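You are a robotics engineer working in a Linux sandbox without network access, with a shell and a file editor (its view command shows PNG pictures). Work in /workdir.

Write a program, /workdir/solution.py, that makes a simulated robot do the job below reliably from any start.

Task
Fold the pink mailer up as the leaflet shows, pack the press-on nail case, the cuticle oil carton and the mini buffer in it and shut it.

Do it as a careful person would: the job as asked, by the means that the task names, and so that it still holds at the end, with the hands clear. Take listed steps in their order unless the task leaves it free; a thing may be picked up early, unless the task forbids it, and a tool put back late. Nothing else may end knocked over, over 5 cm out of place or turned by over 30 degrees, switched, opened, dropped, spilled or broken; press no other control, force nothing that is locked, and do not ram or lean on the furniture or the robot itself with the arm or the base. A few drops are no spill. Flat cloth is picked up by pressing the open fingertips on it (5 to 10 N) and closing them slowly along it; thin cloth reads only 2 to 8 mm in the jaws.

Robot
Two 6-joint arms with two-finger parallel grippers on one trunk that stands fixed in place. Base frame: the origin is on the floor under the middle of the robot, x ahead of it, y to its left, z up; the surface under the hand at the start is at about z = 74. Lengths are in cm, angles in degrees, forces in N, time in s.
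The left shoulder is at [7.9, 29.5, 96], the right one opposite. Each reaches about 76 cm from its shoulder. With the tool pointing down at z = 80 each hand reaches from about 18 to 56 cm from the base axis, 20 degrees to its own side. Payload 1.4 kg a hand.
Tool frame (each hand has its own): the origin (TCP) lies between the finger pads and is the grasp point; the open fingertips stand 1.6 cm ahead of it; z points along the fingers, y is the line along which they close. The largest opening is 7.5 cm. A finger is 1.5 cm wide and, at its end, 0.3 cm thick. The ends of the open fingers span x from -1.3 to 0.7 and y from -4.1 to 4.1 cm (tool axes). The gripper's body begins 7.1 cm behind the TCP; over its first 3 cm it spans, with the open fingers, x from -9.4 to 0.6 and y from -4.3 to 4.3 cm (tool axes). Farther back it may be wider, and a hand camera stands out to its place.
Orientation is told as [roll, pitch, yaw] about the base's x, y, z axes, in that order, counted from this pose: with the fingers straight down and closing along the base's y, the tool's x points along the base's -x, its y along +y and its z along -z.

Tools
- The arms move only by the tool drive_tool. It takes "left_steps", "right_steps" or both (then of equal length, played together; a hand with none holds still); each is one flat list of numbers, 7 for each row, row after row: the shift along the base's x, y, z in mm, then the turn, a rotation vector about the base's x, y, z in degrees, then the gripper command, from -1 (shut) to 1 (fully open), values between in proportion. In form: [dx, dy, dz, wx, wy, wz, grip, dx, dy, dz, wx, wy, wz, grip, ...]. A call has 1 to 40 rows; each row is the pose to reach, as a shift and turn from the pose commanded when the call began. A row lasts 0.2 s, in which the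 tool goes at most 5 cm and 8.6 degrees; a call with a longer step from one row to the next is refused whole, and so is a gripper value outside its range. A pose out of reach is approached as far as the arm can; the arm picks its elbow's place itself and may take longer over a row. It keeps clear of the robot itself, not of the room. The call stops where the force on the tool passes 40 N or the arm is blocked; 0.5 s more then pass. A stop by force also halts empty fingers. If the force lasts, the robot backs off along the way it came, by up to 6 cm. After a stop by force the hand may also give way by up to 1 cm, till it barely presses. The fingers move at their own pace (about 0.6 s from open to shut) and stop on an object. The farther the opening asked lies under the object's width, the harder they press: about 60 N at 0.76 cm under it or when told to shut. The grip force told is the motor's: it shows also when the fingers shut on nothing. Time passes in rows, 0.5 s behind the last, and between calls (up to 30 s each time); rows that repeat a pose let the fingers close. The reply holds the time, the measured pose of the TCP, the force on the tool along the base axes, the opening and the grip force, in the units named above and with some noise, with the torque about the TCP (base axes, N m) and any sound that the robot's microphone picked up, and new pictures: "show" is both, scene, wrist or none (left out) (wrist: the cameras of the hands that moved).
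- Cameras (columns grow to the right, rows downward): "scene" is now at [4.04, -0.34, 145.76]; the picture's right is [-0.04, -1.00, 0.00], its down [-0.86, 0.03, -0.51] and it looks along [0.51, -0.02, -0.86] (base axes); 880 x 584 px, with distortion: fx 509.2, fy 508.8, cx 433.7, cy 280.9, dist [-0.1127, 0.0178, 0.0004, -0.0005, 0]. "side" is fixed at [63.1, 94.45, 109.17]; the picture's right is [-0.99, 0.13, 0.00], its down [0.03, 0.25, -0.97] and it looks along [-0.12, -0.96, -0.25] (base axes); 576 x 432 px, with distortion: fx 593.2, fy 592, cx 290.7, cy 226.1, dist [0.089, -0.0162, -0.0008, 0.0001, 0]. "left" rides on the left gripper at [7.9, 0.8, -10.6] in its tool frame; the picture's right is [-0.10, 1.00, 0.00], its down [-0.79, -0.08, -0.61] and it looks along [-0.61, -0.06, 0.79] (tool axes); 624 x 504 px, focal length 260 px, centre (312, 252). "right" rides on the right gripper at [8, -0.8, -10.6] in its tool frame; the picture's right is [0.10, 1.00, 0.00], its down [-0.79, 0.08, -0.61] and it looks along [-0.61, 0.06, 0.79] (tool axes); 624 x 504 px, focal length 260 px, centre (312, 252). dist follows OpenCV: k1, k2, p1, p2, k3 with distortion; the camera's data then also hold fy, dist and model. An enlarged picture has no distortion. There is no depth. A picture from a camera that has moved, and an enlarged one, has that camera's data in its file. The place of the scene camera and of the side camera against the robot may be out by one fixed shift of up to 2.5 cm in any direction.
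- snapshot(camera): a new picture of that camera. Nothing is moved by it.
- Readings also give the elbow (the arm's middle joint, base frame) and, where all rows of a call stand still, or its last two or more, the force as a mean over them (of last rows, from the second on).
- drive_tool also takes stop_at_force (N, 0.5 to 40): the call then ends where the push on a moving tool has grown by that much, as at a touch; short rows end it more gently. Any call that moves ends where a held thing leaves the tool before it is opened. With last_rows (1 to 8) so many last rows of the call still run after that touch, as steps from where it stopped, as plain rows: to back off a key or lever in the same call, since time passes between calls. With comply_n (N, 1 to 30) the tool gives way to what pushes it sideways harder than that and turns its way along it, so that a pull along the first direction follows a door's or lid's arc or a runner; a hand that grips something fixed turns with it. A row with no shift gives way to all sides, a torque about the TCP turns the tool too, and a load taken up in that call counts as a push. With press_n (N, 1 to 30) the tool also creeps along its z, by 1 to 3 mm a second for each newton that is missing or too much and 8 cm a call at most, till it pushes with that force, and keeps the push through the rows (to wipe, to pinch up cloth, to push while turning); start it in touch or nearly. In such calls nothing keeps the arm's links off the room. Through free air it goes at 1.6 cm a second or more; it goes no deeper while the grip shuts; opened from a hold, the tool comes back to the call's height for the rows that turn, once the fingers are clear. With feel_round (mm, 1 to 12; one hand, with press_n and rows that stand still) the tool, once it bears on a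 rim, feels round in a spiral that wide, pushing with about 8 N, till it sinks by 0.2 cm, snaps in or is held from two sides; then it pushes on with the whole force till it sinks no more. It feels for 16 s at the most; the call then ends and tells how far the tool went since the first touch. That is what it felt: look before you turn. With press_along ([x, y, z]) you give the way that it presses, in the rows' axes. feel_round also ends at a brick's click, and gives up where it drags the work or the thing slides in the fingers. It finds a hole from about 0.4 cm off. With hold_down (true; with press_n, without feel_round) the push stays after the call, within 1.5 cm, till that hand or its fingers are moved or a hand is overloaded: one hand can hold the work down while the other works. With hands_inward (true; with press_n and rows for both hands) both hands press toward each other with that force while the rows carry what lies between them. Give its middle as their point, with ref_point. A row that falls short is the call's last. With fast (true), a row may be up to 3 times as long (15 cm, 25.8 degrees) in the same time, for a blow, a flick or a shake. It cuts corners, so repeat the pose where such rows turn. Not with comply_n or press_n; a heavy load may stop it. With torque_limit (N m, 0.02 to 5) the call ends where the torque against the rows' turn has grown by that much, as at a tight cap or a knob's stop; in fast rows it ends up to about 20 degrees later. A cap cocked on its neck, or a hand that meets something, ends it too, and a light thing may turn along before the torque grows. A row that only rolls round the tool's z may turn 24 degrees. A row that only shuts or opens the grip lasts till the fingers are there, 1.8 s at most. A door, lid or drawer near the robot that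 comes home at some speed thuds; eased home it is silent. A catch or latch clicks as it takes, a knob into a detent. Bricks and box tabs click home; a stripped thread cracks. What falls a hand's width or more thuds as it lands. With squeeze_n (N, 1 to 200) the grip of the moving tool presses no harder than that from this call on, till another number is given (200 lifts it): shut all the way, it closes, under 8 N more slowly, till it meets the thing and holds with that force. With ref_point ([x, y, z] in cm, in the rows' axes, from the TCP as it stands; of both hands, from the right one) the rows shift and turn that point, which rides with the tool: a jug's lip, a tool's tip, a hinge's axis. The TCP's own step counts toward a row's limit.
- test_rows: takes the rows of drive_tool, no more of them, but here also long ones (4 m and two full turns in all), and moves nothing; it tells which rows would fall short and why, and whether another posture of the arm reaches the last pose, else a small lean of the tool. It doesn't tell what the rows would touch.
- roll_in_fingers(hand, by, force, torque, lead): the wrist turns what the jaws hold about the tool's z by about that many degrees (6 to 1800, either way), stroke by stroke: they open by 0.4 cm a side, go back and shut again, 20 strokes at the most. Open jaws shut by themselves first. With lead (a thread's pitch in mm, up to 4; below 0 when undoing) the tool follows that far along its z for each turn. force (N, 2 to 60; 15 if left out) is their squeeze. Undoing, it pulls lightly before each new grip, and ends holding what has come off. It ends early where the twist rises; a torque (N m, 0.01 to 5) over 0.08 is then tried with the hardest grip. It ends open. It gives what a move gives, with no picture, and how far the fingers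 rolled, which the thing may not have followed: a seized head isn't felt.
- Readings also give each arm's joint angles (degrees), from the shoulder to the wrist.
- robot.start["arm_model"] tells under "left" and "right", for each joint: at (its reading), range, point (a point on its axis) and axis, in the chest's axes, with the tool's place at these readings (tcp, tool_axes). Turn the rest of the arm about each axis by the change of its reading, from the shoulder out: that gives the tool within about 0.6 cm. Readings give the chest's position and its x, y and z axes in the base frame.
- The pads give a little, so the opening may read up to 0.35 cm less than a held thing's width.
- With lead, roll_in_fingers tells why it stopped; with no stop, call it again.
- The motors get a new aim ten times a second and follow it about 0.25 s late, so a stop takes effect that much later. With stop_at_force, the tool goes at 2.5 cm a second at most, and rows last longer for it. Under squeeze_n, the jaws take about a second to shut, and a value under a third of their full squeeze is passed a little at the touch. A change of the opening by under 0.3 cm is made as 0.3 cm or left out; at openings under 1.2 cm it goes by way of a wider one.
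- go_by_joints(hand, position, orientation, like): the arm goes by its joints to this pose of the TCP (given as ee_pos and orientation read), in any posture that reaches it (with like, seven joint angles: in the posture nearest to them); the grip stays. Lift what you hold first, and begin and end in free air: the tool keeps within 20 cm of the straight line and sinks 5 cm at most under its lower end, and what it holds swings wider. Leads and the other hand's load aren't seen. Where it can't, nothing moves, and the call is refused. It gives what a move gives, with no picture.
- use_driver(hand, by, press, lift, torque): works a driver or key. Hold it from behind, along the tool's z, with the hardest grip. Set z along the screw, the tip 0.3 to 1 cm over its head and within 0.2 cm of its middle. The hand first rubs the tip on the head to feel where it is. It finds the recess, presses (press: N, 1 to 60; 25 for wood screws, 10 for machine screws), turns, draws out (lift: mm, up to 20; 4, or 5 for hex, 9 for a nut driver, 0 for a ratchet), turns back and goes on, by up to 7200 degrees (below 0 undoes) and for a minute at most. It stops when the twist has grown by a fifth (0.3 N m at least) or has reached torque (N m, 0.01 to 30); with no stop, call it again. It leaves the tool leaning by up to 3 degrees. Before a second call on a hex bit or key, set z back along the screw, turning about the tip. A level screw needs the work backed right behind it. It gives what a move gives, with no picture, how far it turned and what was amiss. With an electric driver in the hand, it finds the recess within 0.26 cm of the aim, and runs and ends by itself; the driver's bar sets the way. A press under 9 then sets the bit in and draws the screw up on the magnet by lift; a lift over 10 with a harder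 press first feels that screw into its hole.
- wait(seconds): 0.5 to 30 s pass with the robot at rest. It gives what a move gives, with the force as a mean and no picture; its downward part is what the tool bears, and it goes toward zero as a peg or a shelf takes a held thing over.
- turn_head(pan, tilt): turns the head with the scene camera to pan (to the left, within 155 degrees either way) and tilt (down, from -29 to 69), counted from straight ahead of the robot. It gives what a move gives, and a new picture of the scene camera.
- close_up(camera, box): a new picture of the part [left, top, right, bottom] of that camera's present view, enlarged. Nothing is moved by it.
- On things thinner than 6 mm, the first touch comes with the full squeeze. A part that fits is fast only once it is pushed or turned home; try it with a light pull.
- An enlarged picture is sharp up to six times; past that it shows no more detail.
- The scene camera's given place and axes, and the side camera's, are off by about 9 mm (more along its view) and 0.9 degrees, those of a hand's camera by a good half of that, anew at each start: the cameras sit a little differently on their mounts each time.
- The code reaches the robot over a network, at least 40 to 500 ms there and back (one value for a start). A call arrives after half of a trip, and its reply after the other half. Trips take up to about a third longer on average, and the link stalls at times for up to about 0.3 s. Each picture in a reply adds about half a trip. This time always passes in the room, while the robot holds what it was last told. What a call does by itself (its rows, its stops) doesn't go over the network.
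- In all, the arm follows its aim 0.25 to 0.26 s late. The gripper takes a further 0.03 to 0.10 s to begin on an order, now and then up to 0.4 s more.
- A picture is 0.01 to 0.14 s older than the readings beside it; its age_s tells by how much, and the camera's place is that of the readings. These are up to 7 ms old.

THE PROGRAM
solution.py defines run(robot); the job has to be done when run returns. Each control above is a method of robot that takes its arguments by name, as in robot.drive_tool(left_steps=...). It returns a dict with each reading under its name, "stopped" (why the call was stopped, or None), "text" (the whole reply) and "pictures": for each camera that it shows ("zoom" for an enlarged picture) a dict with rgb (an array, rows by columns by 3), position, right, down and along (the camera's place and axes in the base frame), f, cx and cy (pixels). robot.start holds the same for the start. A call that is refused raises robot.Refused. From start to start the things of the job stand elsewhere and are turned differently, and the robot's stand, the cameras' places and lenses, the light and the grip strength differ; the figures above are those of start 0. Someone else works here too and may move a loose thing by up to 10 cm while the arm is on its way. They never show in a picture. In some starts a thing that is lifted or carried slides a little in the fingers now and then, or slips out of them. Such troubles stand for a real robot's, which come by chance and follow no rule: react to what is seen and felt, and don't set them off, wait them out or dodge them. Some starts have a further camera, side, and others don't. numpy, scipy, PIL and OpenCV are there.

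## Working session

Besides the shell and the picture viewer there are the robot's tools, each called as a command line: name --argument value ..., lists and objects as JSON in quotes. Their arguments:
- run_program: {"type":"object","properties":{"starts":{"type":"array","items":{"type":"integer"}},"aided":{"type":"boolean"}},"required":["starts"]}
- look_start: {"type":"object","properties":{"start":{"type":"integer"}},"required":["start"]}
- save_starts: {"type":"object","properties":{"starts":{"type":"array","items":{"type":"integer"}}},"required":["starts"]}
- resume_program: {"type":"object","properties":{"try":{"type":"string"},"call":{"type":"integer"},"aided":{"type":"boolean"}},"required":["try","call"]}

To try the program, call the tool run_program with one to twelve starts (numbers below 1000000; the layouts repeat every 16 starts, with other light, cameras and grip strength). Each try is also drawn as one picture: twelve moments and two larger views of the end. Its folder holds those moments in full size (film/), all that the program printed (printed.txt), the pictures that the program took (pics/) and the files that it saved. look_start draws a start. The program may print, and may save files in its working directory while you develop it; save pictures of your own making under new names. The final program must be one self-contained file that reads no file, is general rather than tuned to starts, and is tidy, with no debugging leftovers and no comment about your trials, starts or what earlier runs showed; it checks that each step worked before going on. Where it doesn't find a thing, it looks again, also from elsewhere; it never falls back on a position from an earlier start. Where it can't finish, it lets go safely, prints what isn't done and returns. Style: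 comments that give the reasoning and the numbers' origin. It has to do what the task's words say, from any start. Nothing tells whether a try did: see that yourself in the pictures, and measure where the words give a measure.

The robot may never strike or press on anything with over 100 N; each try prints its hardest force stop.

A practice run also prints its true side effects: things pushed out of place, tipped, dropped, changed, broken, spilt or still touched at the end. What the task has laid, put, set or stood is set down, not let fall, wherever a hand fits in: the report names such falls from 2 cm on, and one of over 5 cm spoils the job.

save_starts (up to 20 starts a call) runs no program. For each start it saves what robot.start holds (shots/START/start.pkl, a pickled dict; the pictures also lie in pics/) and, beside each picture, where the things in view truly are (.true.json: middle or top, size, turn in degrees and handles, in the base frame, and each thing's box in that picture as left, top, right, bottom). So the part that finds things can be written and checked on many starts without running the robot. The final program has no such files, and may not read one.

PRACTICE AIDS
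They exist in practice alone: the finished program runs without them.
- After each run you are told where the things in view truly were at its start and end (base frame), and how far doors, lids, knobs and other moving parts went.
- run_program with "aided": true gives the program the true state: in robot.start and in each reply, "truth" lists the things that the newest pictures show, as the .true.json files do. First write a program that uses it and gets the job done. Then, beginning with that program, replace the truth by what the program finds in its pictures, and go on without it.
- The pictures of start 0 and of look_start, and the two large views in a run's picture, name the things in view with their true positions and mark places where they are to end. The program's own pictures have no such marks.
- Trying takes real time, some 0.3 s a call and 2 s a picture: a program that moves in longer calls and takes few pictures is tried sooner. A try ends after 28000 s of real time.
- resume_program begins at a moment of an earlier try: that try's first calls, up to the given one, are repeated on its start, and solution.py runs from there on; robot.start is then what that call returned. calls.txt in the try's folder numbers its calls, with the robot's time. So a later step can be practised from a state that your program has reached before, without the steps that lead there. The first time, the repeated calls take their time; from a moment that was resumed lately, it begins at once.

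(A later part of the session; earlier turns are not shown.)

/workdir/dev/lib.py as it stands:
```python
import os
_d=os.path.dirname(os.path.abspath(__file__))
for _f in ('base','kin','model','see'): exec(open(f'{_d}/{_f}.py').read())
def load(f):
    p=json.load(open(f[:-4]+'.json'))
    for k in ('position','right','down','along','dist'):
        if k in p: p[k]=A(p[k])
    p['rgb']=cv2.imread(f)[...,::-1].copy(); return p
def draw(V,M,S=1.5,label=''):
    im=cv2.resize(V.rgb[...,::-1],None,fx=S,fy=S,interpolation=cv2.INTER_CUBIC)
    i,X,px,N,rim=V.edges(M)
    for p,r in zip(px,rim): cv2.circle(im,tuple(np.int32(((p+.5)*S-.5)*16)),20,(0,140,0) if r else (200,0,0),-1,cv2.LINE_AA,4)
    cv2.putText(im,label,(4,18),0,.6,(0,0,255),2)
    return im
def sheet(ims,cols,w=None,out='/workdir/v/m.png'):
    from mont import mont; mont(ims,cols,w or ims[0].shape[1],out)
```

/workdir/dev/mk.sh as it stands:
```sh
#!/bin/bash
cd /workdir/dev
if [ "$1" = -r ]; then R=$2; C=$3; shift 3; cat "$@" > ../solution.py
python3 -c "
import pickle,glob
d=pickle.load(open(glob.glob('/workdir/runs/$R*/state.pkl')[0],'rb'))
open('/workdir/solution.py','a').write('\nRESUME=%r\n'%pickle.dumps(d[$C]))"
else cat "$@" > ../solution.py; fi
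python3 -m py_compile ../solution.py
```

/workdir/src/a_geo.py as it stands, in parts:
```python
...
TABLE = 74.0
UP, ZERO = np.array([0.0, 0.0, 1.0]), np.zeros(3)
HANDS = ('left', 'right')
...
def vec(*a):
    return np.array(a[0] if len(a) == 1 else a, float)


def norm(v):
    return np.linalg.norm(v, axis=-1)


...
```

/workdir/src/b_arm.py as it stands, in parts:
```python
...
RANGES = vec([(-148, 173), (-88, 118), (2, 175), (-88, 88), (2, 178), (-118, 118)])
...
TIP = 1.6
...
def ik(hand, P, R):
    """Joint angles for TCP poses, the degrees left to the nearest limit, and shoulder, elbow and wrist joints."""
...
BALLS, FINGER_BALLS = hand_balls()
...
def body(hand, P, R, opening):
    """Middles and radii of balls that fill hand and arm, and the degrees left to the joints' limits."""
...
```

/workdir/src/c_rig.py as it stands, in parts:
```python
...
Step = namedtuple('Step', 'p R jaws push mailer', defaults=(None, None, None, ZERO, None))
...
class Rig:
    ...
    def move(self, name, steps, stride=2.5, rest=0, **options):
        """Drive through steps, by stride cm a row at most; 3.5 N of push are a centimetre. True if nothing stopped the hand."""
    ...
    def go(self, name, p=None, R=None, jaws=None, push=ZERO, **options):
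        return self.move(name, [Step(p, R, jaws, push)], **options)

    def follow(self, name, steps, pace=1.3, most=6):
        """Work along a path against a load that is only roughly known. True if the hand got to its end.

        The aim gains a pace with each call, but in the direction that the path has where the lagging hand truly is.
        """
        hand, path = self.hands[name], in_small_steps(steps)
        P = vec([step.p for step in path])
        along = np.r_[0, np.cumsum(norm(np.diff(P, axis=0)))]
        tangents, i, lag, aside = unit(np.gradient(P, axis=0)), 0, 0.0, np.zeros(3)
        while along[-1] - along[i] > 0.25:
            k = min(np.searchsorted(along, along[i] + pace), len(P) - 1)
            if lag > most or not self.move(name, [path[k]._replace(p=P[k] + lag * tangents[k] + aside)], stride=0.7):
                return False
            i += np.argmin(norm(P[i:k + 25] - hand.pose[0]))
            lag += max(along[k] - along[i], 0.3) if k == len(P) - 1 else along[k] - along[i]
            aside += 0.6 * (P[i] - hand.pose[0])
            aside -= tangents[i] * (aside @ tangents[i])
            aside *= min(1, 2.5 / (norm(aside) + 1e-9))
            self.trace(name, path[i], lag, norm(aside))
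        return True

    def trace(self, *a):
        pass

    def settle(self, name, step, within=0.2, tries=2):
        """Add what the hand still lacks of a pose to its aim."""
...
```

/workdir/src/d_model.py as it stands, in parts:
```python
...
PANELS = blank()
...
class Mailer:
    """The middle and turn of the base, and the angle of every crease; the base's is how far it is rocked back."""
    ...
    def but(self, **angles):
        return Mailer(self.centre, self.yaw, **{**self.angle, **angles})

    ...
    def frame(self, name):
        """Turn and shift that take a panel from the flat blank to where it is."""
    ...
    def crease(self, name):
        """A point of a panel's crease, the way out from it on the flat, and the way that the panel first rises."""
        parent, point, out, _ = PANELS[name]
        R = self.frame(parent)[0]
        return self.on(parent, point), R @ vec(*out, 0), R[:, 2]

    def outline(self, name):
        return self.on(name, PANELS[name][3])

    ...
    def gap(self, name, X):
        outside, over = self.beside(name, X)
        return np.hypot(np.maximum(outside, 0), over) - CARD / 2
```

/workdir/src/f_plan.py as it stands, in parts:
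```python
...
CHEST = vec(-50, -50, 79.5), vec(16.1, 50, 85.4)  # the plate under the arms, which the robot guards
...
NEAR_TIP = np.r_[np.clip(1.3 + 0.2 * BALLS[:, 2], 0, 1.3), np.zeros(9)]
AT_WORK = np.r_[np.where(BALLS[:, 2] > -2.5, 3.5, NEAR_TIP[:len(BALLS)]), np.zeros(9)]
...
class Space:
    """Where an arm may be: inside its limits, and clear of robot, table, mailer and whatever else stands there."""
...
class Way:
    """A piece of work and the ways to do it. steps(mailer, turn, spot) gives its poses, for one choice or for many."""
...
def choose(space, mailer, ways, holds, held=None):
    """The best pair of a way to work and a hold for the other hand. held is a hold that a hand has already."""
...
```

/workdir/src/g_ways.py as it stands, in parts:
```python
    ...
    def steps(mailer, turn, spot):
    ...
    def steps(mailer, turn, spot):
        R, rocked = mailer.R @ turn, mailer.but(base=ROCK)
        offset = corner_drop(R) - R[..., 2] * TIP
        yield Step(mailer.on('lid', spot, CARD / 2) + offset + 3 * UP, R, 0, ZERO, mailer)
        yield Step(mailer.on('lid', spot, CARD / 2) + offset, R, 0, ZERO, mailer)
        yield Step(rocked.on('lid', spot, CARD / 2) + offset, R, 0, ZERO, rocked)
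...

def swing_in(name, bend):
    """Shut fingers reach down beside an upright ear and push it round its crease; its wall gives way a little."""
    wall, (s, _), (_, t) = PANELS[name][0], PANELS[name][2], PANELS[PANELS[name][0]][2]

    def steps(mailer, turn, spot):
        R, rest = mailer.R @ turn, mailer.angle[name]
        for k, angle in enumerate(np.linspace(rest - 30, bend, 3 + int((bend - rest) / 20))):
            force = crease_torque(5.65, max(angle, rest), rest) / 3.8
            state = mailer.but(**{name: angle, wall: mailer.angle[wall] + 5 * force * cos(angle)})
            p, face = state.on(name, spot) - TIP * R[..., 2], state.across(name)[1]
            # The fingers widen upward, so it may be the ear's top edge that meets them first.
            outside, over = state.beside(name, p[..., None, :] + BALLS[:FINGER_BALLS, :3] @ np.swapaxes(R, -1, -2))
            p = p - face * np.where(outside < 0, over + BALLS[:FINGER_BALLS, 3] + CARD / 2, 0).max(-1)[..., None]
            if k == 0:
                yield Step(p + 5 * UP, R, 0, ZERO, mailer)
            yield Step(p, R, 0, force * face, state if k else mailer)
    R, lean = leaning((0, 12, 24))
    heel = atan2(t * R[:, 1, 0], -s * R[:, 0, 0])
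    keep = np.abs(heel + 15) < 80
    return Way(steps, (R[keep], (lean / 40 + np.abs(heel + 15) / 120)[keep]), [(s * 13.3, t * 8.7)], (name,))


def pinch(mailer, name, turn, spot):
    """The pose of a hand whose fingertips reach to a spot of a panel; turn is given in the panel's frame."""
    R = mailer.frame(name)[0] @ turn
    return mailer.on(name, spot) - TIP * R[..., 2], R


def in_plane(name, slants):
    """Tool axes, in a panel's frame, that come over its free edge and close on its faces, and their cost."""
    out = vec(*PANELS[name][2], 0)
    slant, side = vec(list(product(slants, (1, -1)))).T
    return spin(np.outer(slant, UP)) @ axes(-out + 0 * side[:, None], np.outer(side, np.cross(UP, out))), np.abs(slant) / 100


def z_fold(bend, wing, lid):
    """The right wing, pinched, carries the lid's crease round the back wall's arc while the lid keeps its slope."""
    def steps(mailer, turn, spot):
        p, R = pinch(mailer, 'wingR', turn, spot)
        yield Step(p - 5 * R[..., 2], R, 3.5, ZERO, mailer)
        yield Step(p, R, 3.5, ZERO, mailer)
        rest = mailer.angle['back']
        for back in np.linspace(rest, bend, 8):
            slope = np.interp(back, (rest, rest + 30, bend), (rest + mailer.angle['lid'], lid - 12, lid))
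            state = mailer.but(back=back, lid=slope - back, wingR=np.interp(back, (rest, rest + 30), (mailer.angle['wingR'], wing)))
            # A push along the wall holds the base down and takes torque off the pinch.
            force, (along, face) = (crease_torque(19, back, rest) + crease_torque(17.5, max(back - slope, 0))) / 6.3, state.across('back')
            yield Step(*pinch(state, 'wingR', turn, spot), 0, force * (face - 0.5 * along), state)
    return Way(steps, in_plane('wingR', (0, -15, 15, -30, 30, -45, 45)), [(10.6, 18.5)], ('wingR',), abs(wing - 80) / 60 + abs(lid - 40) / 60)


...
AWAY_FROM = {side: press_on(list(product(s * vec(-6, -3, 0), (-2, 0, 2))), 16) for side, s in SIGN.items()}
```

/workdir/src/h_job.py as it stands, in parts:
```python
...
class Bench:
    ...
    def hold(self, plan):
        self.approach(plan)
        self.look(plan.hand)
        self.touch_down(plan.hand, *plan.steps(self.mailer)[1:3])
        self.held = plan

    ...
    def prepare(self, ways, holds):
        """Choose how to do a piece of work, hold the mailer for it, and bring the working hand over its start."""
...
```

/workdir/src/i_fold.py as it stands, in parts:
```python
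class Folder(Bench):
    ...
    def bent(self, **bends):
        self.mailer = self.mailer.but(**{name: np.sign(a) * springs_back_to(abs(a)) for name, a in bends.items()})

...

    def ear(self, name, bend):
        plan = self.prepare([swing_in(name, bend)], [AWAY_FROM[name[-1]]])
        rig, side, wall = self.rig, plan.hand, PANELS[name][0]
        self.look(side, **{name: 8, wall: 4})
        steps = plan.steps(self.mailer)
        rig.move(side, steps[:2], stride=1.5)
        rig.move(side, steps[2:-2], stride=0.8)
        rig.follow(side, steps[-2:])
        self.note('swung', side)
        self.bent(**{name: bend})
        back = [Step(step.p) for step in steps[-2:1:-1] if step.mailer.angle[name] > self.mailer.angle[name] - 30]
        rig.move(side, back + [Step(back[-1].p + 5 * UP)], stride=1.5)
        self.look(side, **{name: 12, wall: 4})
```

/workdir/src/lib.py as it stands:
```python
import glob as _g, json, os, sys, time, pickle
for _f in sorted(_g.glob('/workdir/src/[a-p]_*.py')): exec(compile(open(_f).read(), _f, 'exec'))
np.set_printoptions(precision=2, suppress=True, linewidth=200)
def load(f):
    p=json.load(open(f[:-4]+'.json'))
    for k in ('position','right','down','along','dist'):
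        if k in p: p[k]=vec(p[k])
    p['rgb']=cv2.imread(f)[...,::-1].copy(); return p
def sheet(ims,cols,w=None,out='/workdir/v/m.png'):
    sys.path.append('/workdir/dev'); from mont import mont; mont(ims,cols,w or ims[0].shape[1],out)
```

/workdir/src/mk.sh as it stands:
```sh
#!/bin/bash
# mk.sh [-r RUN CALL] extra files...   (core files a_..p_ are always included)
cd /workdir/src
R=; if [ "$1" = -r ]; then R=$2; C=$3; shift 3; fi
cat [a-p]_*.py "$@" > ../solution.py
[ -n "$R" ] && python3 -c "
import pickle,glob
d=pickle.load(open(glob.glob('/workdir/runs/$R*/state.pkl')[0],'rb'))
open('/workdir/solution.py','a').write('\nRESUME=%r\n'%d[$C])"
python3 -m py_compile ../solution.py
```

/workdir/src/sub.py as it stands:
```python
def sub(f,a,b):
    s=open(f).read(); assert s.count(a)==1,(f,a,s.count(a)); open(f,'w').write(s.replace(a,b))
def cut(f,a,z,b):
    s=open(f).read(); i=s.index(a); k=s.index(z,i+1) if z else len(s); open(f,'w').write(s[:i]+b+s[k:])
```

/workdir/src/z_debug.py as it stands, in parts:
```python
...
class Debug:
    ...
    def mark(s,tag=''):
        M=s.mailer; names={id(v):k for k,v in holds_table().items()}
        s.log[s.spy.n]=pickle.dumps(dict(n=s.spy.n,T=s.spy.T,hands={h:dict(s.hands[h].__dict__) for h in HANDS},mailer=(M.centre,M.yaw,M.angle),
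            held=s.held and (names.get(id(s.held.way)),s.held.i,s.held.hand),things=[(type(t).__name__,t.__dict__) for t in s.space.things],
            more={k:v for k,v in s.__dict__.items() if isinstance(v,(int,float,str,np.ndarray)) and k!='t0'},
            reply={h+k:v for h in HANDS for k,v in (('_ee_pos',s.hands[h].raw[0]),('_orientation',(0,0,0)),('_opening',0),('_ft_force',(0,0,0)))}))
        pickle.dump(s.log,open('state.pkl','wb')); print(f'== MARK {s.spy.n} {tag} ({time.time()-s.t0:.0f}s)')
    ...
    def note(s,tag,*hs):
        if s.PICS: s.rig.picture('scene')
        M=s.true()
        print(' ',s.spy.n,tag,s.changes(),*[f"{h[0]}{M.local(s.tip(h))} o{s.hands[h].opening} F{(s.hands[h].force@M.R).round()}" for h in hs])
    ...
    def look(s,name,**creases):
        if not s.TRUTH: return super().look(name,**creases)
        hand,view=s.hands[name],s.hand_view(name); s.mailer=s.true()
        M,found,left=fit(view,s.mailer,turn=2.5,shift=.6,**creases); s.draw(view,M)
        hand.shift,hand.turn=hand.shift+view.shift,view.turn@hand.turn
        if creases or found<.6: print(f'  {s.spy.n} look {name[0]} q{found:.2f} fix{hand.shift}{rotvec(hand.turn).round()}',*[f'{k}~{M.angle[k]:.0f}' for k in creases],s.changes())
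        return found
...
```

resume_program --try "067_start3" --call 88 --aided true

```text
start 3: the program ran to its end; ended at 257 s after 65 calls; force stops 0; side effects: nail mailer is still touched; picture: runs/070_start3/film.png
truly, at the start (base frame, cm): pink mailer middle [39.0, -27.4, 74.1], turned -127.0 degrees; press-on nail case middle [49.9, 13.0, 75.2], turned -179.0 degrees; pink mailer inside top [39.3, -27.7, 74.3], turned -127.0 degrees; cuticle oil carton middle [49.8, 20.2, 75.2], turned -179.0 degrees; mini buffer middle [49.7, 25.8, 75.2], turned -179.0 degrees; pink mailer left front ear middle [39.2, -12.4, 74.1], turned to -0.0 degrees (shut 90.0, open 0.0); pink mailer front wall middle [31.8, -21.9, 74.1], turned to 0.0 degrees (shut 90.0, open 0.0); pink mailer left outer wall middle [46.8, -17.1, 74.1], turned to -0.0 degrees (shut 90.0, open 0.0); pink mailer left wall top middle [49.0, -14.3, 74.1], turned to 0.0 degrees (shut 90.0, open 0.0); pink mailer right front ear middle [24.5, -31.6, 74.1], turned to -0.0 degrees (shut 90.0, open 0.0); pink mailer left inner wall middle [51.0, -11.6, 74.1], turned to 0.0 degrees (shut 90.0, open 0.0); pink mailer right outer wall middle [31.1, -37.8, 74.1], turned to -0.0 degrees (shut 90.0, open 0.0); pink mailer left back ear middle [53.4, -23.2, 74.1], turned to 0.0 degrees (shut 90.0, open 0.0); pink mailer back wall middle [46.2, -32.9, 74.1], turned to -0.0 degrees (shut 90.0, open 0.0); pink mailer right wall top middle [29.0, -40.5, 74.1], turned to 0.0 degrees (shut 90.0, open 0.0); pink mailer right inner wall middle [26.9, -43.3, 74.1], turned to 0.0 degrees (shut 90.0, open 0.0)
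truly, at the end (base frame, cm): pink mailer middle [37.0, -14.1, 74.1], turned -125.0 degrees; press-on nail case middle [49.9, 13.0, 75.2], turned -179.0 degrees; pink mailer inside top [37.3, -14.4, 74.3], turned -125.0 degrees; cuticle oil carton middle [49.8, 20.2, 75.2], turned -179.0 degrees; mini buffer middle [49.7, 25.8, 75.2], turned -179.0 degrees; pink mailer back wall middle [42.9, -18.3, 77.0], turned to 65.4 degrees (shut 90.0, open 0.0); pink mailer front wall middle [32.1, -10.7, 77.3], turned to 89.1 degrees (shut 90.0, open 0.0); pink mailer right back ear middle [35.9, -28.2, 76.9], turned to -1.1 degrees (shut 90.0, open 0.0); pink mailer right outer wall middle [29.5, -24.8, 74.2], turned to 0.1 degrees (shut 90.0, open 0.0); pink mailer left front ear middle [38.3, -0.4, 77.2], turned to -17.4 degrees (shut 90.0, open 0.0); pink mailer right front ear middle [24.5, -20.0, 77.2], turned to -20.4 degrees (shut 90.0, open 0.0); pink mailer right wall top middle [27.5, -27.6, 74.2], turned to 0.0 degrees (shut 90.0, open 0.0); pink mailer lid middle [48.6, -22.3, 80.8], turned to -56.6 degrees (shut 90.0, open 0.0); pink mailer left outer wall middle [44.4, -3.5, 74.2], turned to 0.0 degrees (shut 90.0, open 0.0); pink mailer right lid wing middle [42.8, -30.1, 82.9], turned to 65.0 degrees (shut 90.0, open 0.0); pink mailer right inner wall middle [25.5, -30.5, 74.2], turned to -0.0 degrees (shut 90.0, open 0.0)
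truly, parts that move: pink mailer left front ear turns from 90 (shut) to 0 (open) degrees: -0 at the start, -35.5 to -0 on the way, -17.4 at the end; pink mailer front wall turns from 90 (shut) to 0 (open) degrees: 0 at the start, 0 to 150.1 on the way, 89.1 at the end; pink mailer left outer wall turns from 90 (shut) to 0 (open) degrees: -0 at the start, -0 to 0.1 on the way, 0 at the end; pink mailer left wall top turns from 90 (shut) to 0 (open) degrees: 0 at the start, 0 to 0 on the way, -0 at the end; pink mailer right front ear turns from 90 (shut) to 0 (open) degrees: -0 at the start, -41 to -0 on the way, -20.4 at the end; pink mailer left inner wall turns from 90 (shut) to 0 (open) degrees: 0 at the start, 0 to 0 on the way, 0 at the end; pink mailer right outer wall turns from 90 (shut) to 0 (open) degrees: -0 at the start, -0 to 0.9 on the way, 0.1 at the end; pink mailer left back ear turns from 90 (shut) to 0 (open) degrees: 0 at the start, -1.1 to 0 on the way, -1.1 at the end
-0.1  0.2][ 2. -7. -0.] back~74 lid~-58 [ 37.1 -14.6]-122 
  101 rocked [ 37.2 -14.6]-122 TILT 9 back=66 l[ -3.6 -13.5   0.3] o7.49 F[-1. -1.  4.] r[-0.  16.4  5.8] o0.0 F[ 3. -6.  2.]
  103 in [ 37.2 -14.6]-122 TILT 9  l[ -3.4 -10.9   0.6] o7.49 F[ 1. -5.  3.] r[-0.1 16.4  5.8] o0.0 F[ 2. -5.  1.]
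  105 down [ 36.8 -14.2]-124 TILT 7  l[ -2.9 -10.6   0.5] o7.49 F[ 1. -5.  3.] r[-0.2 14.7 10.8] o0.0 F[ 1.  1. -3.]
  111 held [ 36.7 -14.1]-124 front=14 l[ -2.9 -10.6   0.3] o7.49 F[ 0. -4.  3.] r[3.4 2.4 0.1] o0.0 F[ 1. -0. 21.]
== MARK 111 held (55s)
  114 under [ 36.7 -14.1]-124  l[ -2.9 -10.6   0.3] o7.49 F[-0. -5.  4.]
    fro 25/14 bac 71/65 lid -55/-57 lag 0.0 ex 1 e[-0.3 -0.6 -0.8] F[ 0 -3  2.]
    fro 25/15 bac 71/65 lid -55/-57 lag 1.3 ex 1 e[-0.3 -0.3 -0.7] F[ 1 -5 -8.]
    fro 25/20 bac 71/65 lid -55/-57 lag 2.7 ex 1 e[-0.3 -0.1 -0.3] F[ 2 -7 -9.]
    fro 45/27 bac 71/65 lid -55/-57 lag 3.4 ex 1 e[-0.4 -0  -0 ] F[ 1 -7 -8.]
    fro 45/29 bac 71/65 lid -55/-57 lag 4.6 ex 1 e[-0.3 -0.1 -0 ] F[-1 -7 -7.]
    fro 65/61 bac 71/65 lid -55/-57 lag 2.8 ex 1 e[ 0.1  0.1 -0.2] F[ -1 -13   3.]
    fro 110/96 bac 71/65 lid -55/-57 lag 1.2 ex 0 e[ 0.7 -0  -0.4] F[  1 -13   1.]
    fro 132/122 bac 71/65 lid -55/-57 lag 1.0 ex 1 e[ 0.7 -0.1 -0.7] F[  1 -14   3.]
    fro 132/134 bac 71/65 lid -55/-57 lag 1.7 ex 1 e[ 0.7 -0.2 -1 ] F[  1 -14   4.]
    fro 132/136 bac 71/65 lid -55/-57 lag 3.0 ex 2 e[ 0.7 -0.1 -1.1] F[  2 -16   7.]
    fro 155/139 bac 71/65 lid -55/-57 lag 3.2 ex 2 e[ 0.7 -0.9 -0.7] F[  2 -16   9.]
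    fro 155/145 bac 71/65 lid -55/-57 fea 0/-21 fea 0/-21 lag 4.0 ex 2 e[ 0.6 -0.8 -0.7] F[ -0 -19  16.]
    fro 155/148 bac 71/65 lid -55/-57 fea 0/-29 fea 0/-29 lag 4.5 ex 2 e[ 0.7 -0.8 -0.7] F[  0 -19  18.]
    fro 155/150 bac 71/65 lid -55/-57 fea 0/-38 fea 0/-36 lag 4.9 ex 2 e[ 0.7 -0.8 -0.7] F[ -1 -21  19.]
    fro 155/150 bac 71/65 lid -55/-57 fea 0/-40 fea 0/-36 lag 5.2 ex 2 e[ 0.7 -0.8 -0.6] F[ -0 -20  21.]
    fro 155/150 bac 71/65 lid -55/-57 fea 0/-40 fea 0/-35 lag 5.5 ex 2 e[ 0.7 -0.8 -0.6] F[ -1 -21  22.]
    fro 155/150 bac 71/65 lid -55/-57 fea 0/-41 fea 0/-35 lag 5.8 ex 2 e[ 0.7 -0.8 -0.7] F[ -1 -21  22.]
    fro 155/150 bac 71/65 lid -55/-57 fea 0/-41 fea 0/-35 lag 6.1 ex 2 e[ 0.7 -0.8 -0.7] F[ -1 -23  23.]
  151 swept [ 37.  -14.1]-125 front=150 fearR=-41 fearL=-35 l[-2.8 -2.8  2.4] o3.61 F[ -1. -23.  23.]
  153 look l q0.94 fix[-0.3 -0.3  0.3][ 0. -3. -3.] front~85 [ 37.  -14.1]-125 front=89 fearR=-20 fearL=-17
== MARK 153 front (120s)
```

```bash
cd /workdir/src
cat > t.py <<'E'
from lib import *
S=Space()
M=Mailer((37,-14.1),-125,front=89,back=65,lid=-57,wingR=65,fearR=-20,fearL=-17)
for n in ('fearR','bearR','fearL','bearL'):
    t=time.time(); p=choose(S,M,[swing_in(n,145)],[AWAY_FROM[n[-1]]]); q=choose(S,M,[swing_in(n,145)],[])
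    print(n,p and (p.hand,round(p.room,1),p.way.turn[p.i][:,2],p.way.turn[p.i][:,0],p.hold.way.spot[p.hold.i]),q and (q.hand,round(q.room,1)),round(time.time()-t,1))
    M=M.but(**{n:80})
E
python3 t.py; tail -5 ../runs/070_start3/printed.txt | cut -c1-200; cat x1.py
```

```text
fearR ('right', np.float64(1.2), array([ 0.,  0., -1.]), array([-0.5 , -0.87,  0.  ]), array([-6.,  2.])) ('right', np.float64(1.2)) 0.8
bearR ('right', np.float64(1.8), array([-0.41,  0.  , -0.91]), array([-0.79, -0.5 ,  0.35]), array([-6., -2.])) ('right', np.float64(1.8)) 0.3
fearL ('left', np.float64(2.1), array([ 0.21, -0.  , -0.98]), array([0.98, 0.  , 0.21]), array([6., 2.])) ('left', np.float64(2.1)) 0.6
bearL ('right', np.float64(-0.3), array([-0.21,  0.  , -0.98]), array([ 0.85, -0.5 , -0.18]), array([-0., -2.])) ('right', np.float64(-0.2)) 0.4
    fro 155/150 bac 71/65 lid -55/-57 fea 0/-41 fea 0/-35 lag 5.8 ex 2 e[ 0.7 -0.8 -0.7] F[ -1 -21  22.]
    fro 155/150 bac 71/65 lid -55/-57 fea 0/-41 fea 0/-35 lag 6.1 ex 2 e[ 0.7 -0.8 -0.7] F[ -1 -23  23.]
  151 swept [ 37.  -14.1]-125 front=150 fearR=-41 fearL=-35 l[-2.8 -2.8  2.4] o3.61 F[ -1. -23.  23.]
  153 look l q0.94 fix[-0.3 -0.3  0.3][ 0. -3. -3.] front~85 [ 37.  -14.1]-125 front=89 fearR=-20 fearL=-17
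== MARK 153 front (120s)
class Job(Debug,Folder): pass
def run(robot):
    j=Job(robot)
    j.TRACE=True; j.sweep(sweep_over('front',155,19,j.mailer.angle['front']),'front',[BY_FRONT]); j.mark('front')
```

```bash
cd /workdir/src; python3 - <<'E'
from sub import *
sub('i_fold.py',"""        rig.move(side, steps[2:-2], stride=0.8)
        rig.follow(side, steps[-2:])
""","""        rig.follow(side, steps[1:], pace=1.8)
""")
sub('c_rig.py',"most=6):","most=4.5):")
E
cat > x1.py <<'E'
class Job(Debug,Folder): pass
def run(robot):
    j=Job(robot)
    for n in ('fearR','bearR','fearL'):
        j.TRACE=n!='fearL'; j.ear(n,148); j.mark(n)
E
./mk.sh -r 070 153 z_debug.py x1.py
```

```text
(no output)
```

resume_program --try "070_start3" --call 153 --aided true

```text
start 3: the program ran to its end; ended at 411 s after 83 calls; force stops 0; side effects: nail mailer is still touched; picture: runs/071_start3/film.png
truly, at the start (base frame, cm): pink mailer middle [39.0, -27.4, 74.1], turned -127.0 degrees; press-on nail case middle [49.9, 13.0, 75.2], turned -179.0 degrees; pink mailer inside top [39.3, -27.7, 74.3], turned -127.0 degrees; cuticle oil carton middle [49.8, 20.2, 75.2], turned -179.0 degrees; mini buffer middle [49.7, 25.8, 75.2], turned -179.0 degrees; pink mailer left front ear middle [39.2, -12.4, 74.1], turned to -0.0 degrees (shut 90.0, open 0.0); pink mailer front wall middle [31.8, -21.9, 74.1], turned to 0.0 degrees (shut 90.0, open 0.0); pink mailer left outer wall middle [46.8, -17.1, 74.1], turned to -0.0 degrees (shut 90.0, open 0.0); pink mailer left wall top middle [49.0, -14.3, 74.1], turned to 0.0 degrees (shut 90.0, open 0.0); pink mailer right front ear middle [24.5, -31.6, 74.1], turned to -0.0 degrees (shut 90.0, open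 0.0); pink mailer left inner wall middle [51.0, -11.6, 74.1], turned to 0.0 degrees (shut 90.0, open 0.0); pink mailer right outer wall middle [31.1, -37.8, 74.1], turned to -0.0 degrees (shut 90.0, open 0.0); pink mailer left back ear middle [53.4, -23.2, 74.1], turned to 0.0 degrees (shut 90.0, open 0.0); pink mailer back wall middle [46.2, -32.9, 74.1], turned to -0.0 degrees (shut 90.0, open 0.0); pink mailer right wall top middle [29.0, -40.5, 74.1], turned to 0.0 degrees (shut 90.0, open 0.0); pink mailer right inner wall middle [26.9, -43.3, 74.1], turned to 0.0 degrees (shut 90.0, open 0.0)
truly, at the end (base frame, cm): pink mailer middle [37.5, -14.5, 74.1], turned -126.0 degrees; press-on nail case middle [49.9, 13.0, 75.2], turned -179.0 degrees; pink mailer inside top [37.8, -14.8, 74.3], turned -126.0 degrees; cuticle oil carton middle [49.8, 20.2, 75.2], turned -179.0 degrees; pink mailer right back ear middle [36.0, -25.7, 78.1], turned to 81.2 degrees (shut 90.0, open 0.0); pink mailer left front ear middle [39.9, -1.3, 77.2], turned to 2.3 degrees (shut 90.0, open 0.0); pink mailer right outer wall middle [29.9, -25.1, 74.2], turned to 0.5 degrees (shut 90.0, open 0.0); pink mailer back wall middle [43.6, -19.0, 76.8], turned to 57.3 degrees (shut 90.0, open 0.0); pink mailer left outer wall middle [45.1, -4.0, 74.2], turned to 0.0 degrees (shut 90.0, open 0.0); pink mailer right front ear middle [25.5, -20.8, 77.2], turned to -2.4 degrees (shut 90.0, open 0.0); pink mailer front wall middle [32.7, -11.1, 77.3], turned to 89.3 degrees (shut 90.0, open 0.0); pink mailer right wall top middle [27.8, -27.9, 74.2], turned to 1.2 degrees (shut 90.0, open 0.0); pink mailer left wall top middle [47.2, -1.2, 74.2], turned to 1.0 degrees (shut 90.0, open 0.0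); pink mailer left inner wall middle [49.2, 1.6, 74.2], turned to -0.0 degrees (shut 90.0, open 0.0); pink mailer left back ear middle [50.7, -9.2, 76.7], turned to -1.0 degrees (shut 90.0, open 0.0); pink mailer right inner wall middle [25.8, -30.7, 74.3], turned to 0.6 degrees (shut 90.0, open 0.0)
truly, parts that move: pink mailer left front ear turns from 90 (shut) to 0 (open) degrees: -0 at the start, -35.5 to 9.3 on the way, 2.3 at the end; pink mailer front wall turns from 90 (shut) to 0 (open) degrees: 0 at the start, 0 to 150.1 on the way, 89.3 at the end; pink mailer left outer wall turns from 90 (shut) to 0 (open) degrees: -0 at the start, -4.3 to 2.3 on the way, 0 at the end; pink mailer left wall top turns from 90 (shut) to 0 (open) degrees: 0 at the start, 0 to 3.3 on the way, 1 at the end; pink mailer right front ear turns from 90 (shut) to 0 (open) degrees: -0 at the start, -41 to 17.4 on the way, -2.4 at the end; pink mailer left inner wall turns from 90 (shut) to 0 (open) degrees: 0 at the start, 0 to 0 on the way, -0 at the end; pink mailer right outer wall turns from 90 (shut) to 0 (open) degrees: -0 at the start, -9.2 to 1 on the way, 0.5 at the end; pink mailer left back ear turns from 90 (shut) to 0 (open) degrees: 0 at the start, -1.1 to 0 on the way, -1 at the end
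  153 PLAN room 1.1 right spot[13.3 -8.7] z[ 0.  0. -1.] x[-0.5 -0.9  0. ] | hold left spot[-6.  2.] z[ 0.1  0.1 -1. ] x[ 1.  -0.   0.1]
  162 look r q0.79 fix[-0.5  0.7 -0.4][ 2. -8.  0.] fearR~-18 front~88 [ 36.9 -14.1]-125 
    fro 85/89 fea -31/-20 lag 0.2 ex 0 e[ 0  -0.2 -0.1] F[-5 -1 -2.]
    fro 87/89 fea -11/-16 lag 0.2 ex 0 e[ 0.2 -0.2  0.1] F[-4  0 -3.]
    fro 91/93 fea 9/2 lag 0.4 ex 0 e[-0.1  0   0.1] F[ 2 -5  2.]
    fro 93/97 fea 29/16 lag 0.5 ex 0 e[-0.2  0  -0.1] F[ 2 -5  1.]
    fro 93/106 fea 29/16 lag 1.0 ex 0 e[-0.2  0   0.1] F[ 1 -8  2.]
    fro 93/117 fea 49/17 lag 1.9 ex 0 e[0.1 0  0.1] F[ 2 -8  4.]
    fro 93/119 fea 49/17 lag 3.5 ex 0 e[-0.1 -0   0.3] F[ 9 -6  4.]
    fro 93/122 fea 49/17 out 0/-9 lag 5.0 ex 1 e[-0.1 -0   0.4] F[11 -7  5.]
  180 swung [ 37.1 -14.3]-124 TILT 2 front=122 fearR=17 outerR=-9 topR=6 outerL=2 r[12.9 -4.8  3.3] o0.0 F[11. -7.  5.]
  182 look r q0.81 fix[-0.1  0.6 -0. ][ 1. -7.  0.] fearR~-2 front~89 [ 37.1 -14.4]-124 front=89 fearR=2 outerR=0 topR=1
== MARK 182 fearR (65s)
  182 PLAN room 1.8 right spot[13.3  8.7] z[-0.4  0.  -0.9] x[-0.8 -0.5  0.4] | hold left spot[-6. -2.] z[ 0.  0. -1.] x[ 0.9 -0.5  0. ]
  189 route right room 0.4
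  191 look r q0.96 fix[-0.4 -0.8  0.6][-1. -6. -0.] bearR~-2 back~65 [ 37.1 -14.4]-124 
    bac 67/65 bea 9/-1 lag 0.1 ex 0 e[-0  -0  -0.1] F[-2  4 -3.]
    bac 67/71 bea 9/7 lag 0.4 ex 0 e[-0.1 -0   0 ] F[-3  5 -3.]
    bac 69/82 bea 29/14 lag 0.3 ex 0 e[ 0.1 -0.1 -0.1] F[ 2  5 -3.]
    bac 69/82 bea 48/43 lag 0.1 ex 0 e[-0   0.1  0.2] F[ 2  6 -3.]
    bac 66/82 bea 88/81 lag 0.0 ex 0 e[ 0  -0.2  0 ] F[ 2  6 -3.]
    bac 62/72 bea 108/115 lag -0.3 ex 0 e[0.1 0.3 0 ] F[ 5 -4  2.]
    bac 54/63 bea 148/138 lag -0.6 ex 0 e[0  0.2 0.3] F[ 4 -5  4.]
    bac 54/57 bea 148/152 lag -0.3 ex 0 e[-0   0.3  0 ] F[ 4 -3  3.]
  209 swung [ 37.1 -14.4]-124 back=57 bearR=152 r[6.4 6.1 3.8] o0.0 F[ 4. -3.  3.]
  211 look r q0.90 fix[-0.3 -0.4  0.9][-0. -6. -0.] bearR~84 back~57 [ 37.1 -14.4]-124 bearR=81
== MARK 211 bearR (130s)
  211 PLAN room 2.1 left spot[-13.3  -8.7] z[ 0.2 -0.  -1. ] x[1.  0.  0.2] | hold right spot[6. 2.] z[-0.1 -0.1 -1. ] x[ 1.  -0.  -0.1]
  223 look l q0.91 fix[-0.3 -0.2 -0. ][-1. -4. -3.] fearL~-17 front~89 [ 37.1 -14.4]-124 
  234 swung [ 37.3 -14.5]-125 front=103 fearR=-2 fearL=4 outerL=0 l[-4.4 -6.9  2.1] o0.0 F[-0. 10. -2.]
  236 look l q0.82 fix[-0.2 -0.3  0. ][-1. -3. -4.] fearL~4 front~89 [ 37.5 -14.5]-126 front=90 fearL=2
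== MARK 236 fearL (202s)
```

```bash
cd /workdir; head -c 2600 $(ls -d runs/* | tail -1)/printed.txt
```

```text
  153 PLAN room 1.1 right spot[13.3 -8.7] z[ 0.  0. -1.] x[-0.5 -0.9  0. ] | hold left spot[-6.  2.] z[ 0.1  0.1 -1. ] x[ 1.  -0.   0.1]
  162 look r q0.79 fix[-0.5  0.7 -0.4][ 2. -8.  0.] fearR~-18 front~88 [ 36.9 -14.1]-125 
    fro 85/89 fea -31/-20 lag 0.2 ex 0 e[ 0  -0.2 -0.1] F[-5 -1 -2.]
    fro 87/89 fea -11/-16 lag 0.2 ex 0 e[ 0.2 -0.2  0.1] F[-4  0 -3.]
    fro 91/93 fea 9/2 lag 0.4 ex 0 e[-0.1  0   0.1] F[ 2 -5  2.]
    fro 93/97 fea 29/16 lag 0.5 ex 0 e[-0.2  0  -0.1] F[ 2 -5  1.]
    fro 93/106 fea 29/16 lag 1.0 ex 0 e[-0.2  0   0.1] F[ 1 -8  2.]
    fro 93/117 fea 49/17 lag 1.9 ex 0 e[0.1 0  0.1] F[ 2 -8  4.]
    fro 93/119 fea 49/17 lag 3.5 ex 0 e[-0.1 -0   0.3] F[ 9 -6  4.]
    fro 93/122 fea 49/17 out 0/-9 lag 5.0 ex 1 e[-0.1 -0   0.4] F[11 -7  5.]
  180 swung [ 37.1 -14.3]-124 TILT 2 front=122 fearR=17 outerR=-9 topR=6 outerL=2 r[12.9 -4.8  3.3] o0.0 F[11. -7.  5.]
  182 look r q0.81 fix[-0.1  0.6 -0. ][ 1. -7.  0.] fearR~-2 front~89 [ 37.1 -14.4]-124 front=89 fearR=2 outerR=0 topR=1
== MARK 182 fearR (65s)
  182 PLAN room 1.8 right spot[13.3  8.7] z[-0.4  0.  -0.9] x[-0.8 -0.5  0.4] | hold left spot[-6. -2.] z[ 0.  0. -1.] x[ 0.9 -0.5  0. ]
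  189 route right room 0.4
  191 look r q0.96 fix[-0.4 -0.8  0.6][-1. -6. -0.] bearR~-2 back~65 [ 37.1 -14.4]-124 
    bac 67/65 bea 9/-1 lag 0.1 ex 0 e[-0  -0  -0.1] F[-2  4 -3.]
    bac 67/71 bea 9/7 lag 0.4 ex 0 e[-0.1 -0   0 ] F[-3  5 -3.]
    bac 69/82 bea 29/14 lag 0.3 ex 0 e[ 0.1 -0.1 -0.1] F[ 2  5 -3.]
    bac 69/82 bea 48/43 lag 0.1 ex 0 e[-0   0.1  0.2] F[ 2  6 -3.]
    bac 66/82 bea 88/81 lag 0.0 ex 0 e[ 0  -0.2  0 ] F[ 2  6 -3.]
    bac 62/72 bea 108/115 lag -0.3 ex 0 e[0.1 0.3 0 ] F[ 5 -4  2.]
    bac 54/63 bea 148/138 lag -0.6 ex 0 e[0  0.2 0.3] F[ 4 -5  4.]
    bac 54/57 bea 148/152 lag -0.3 ex 0 e[-0   0.3  0 ] F[ 4 -3  3.]
  209 swung [ 37.1 -14.4]-124 back=57 bearR=152 r[6.4 6.1 3.8] o0.0 F[ 4. -3.  3.]
  211 look r q0.90 fix[-0.3 -0.4  0.9][-0. -6. -0.] bearR~84 back~57 [ 37.1 -14.4]-124 bearR=81
== MARK 211 bearR (130s)
  211 PLAN room 2.1 left spot[-13.3  -8.7] z[ 0.2 -0.  -1. ] x[1.  0.  0.2] | hold right spot[6. 2.] z[-0.1 -0.1 -1. ] x[ 1.  -0.  -0.1]
  223 look l q0.91 fix[-0.3 -0.2 -0. ][-1. -4. -3.] fearL~-17 front~89 [ 37.1 -14.4]-124 
  234 swung [ 37.3 -14.5]-125 front=103 fearR=-2 fearL=4 outerL=0 l[-4.4 -6.9  2.1] o0.0 F[-0. 10. -2.]
  236 look l q0.82 fix[-0.2 -0.3  0. ][-1. -3. -4.] fearL~4 front~89 [ 37.5 -14.5]-126 front=90 fearL=2
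== MARK 236 fearL (202s)
```

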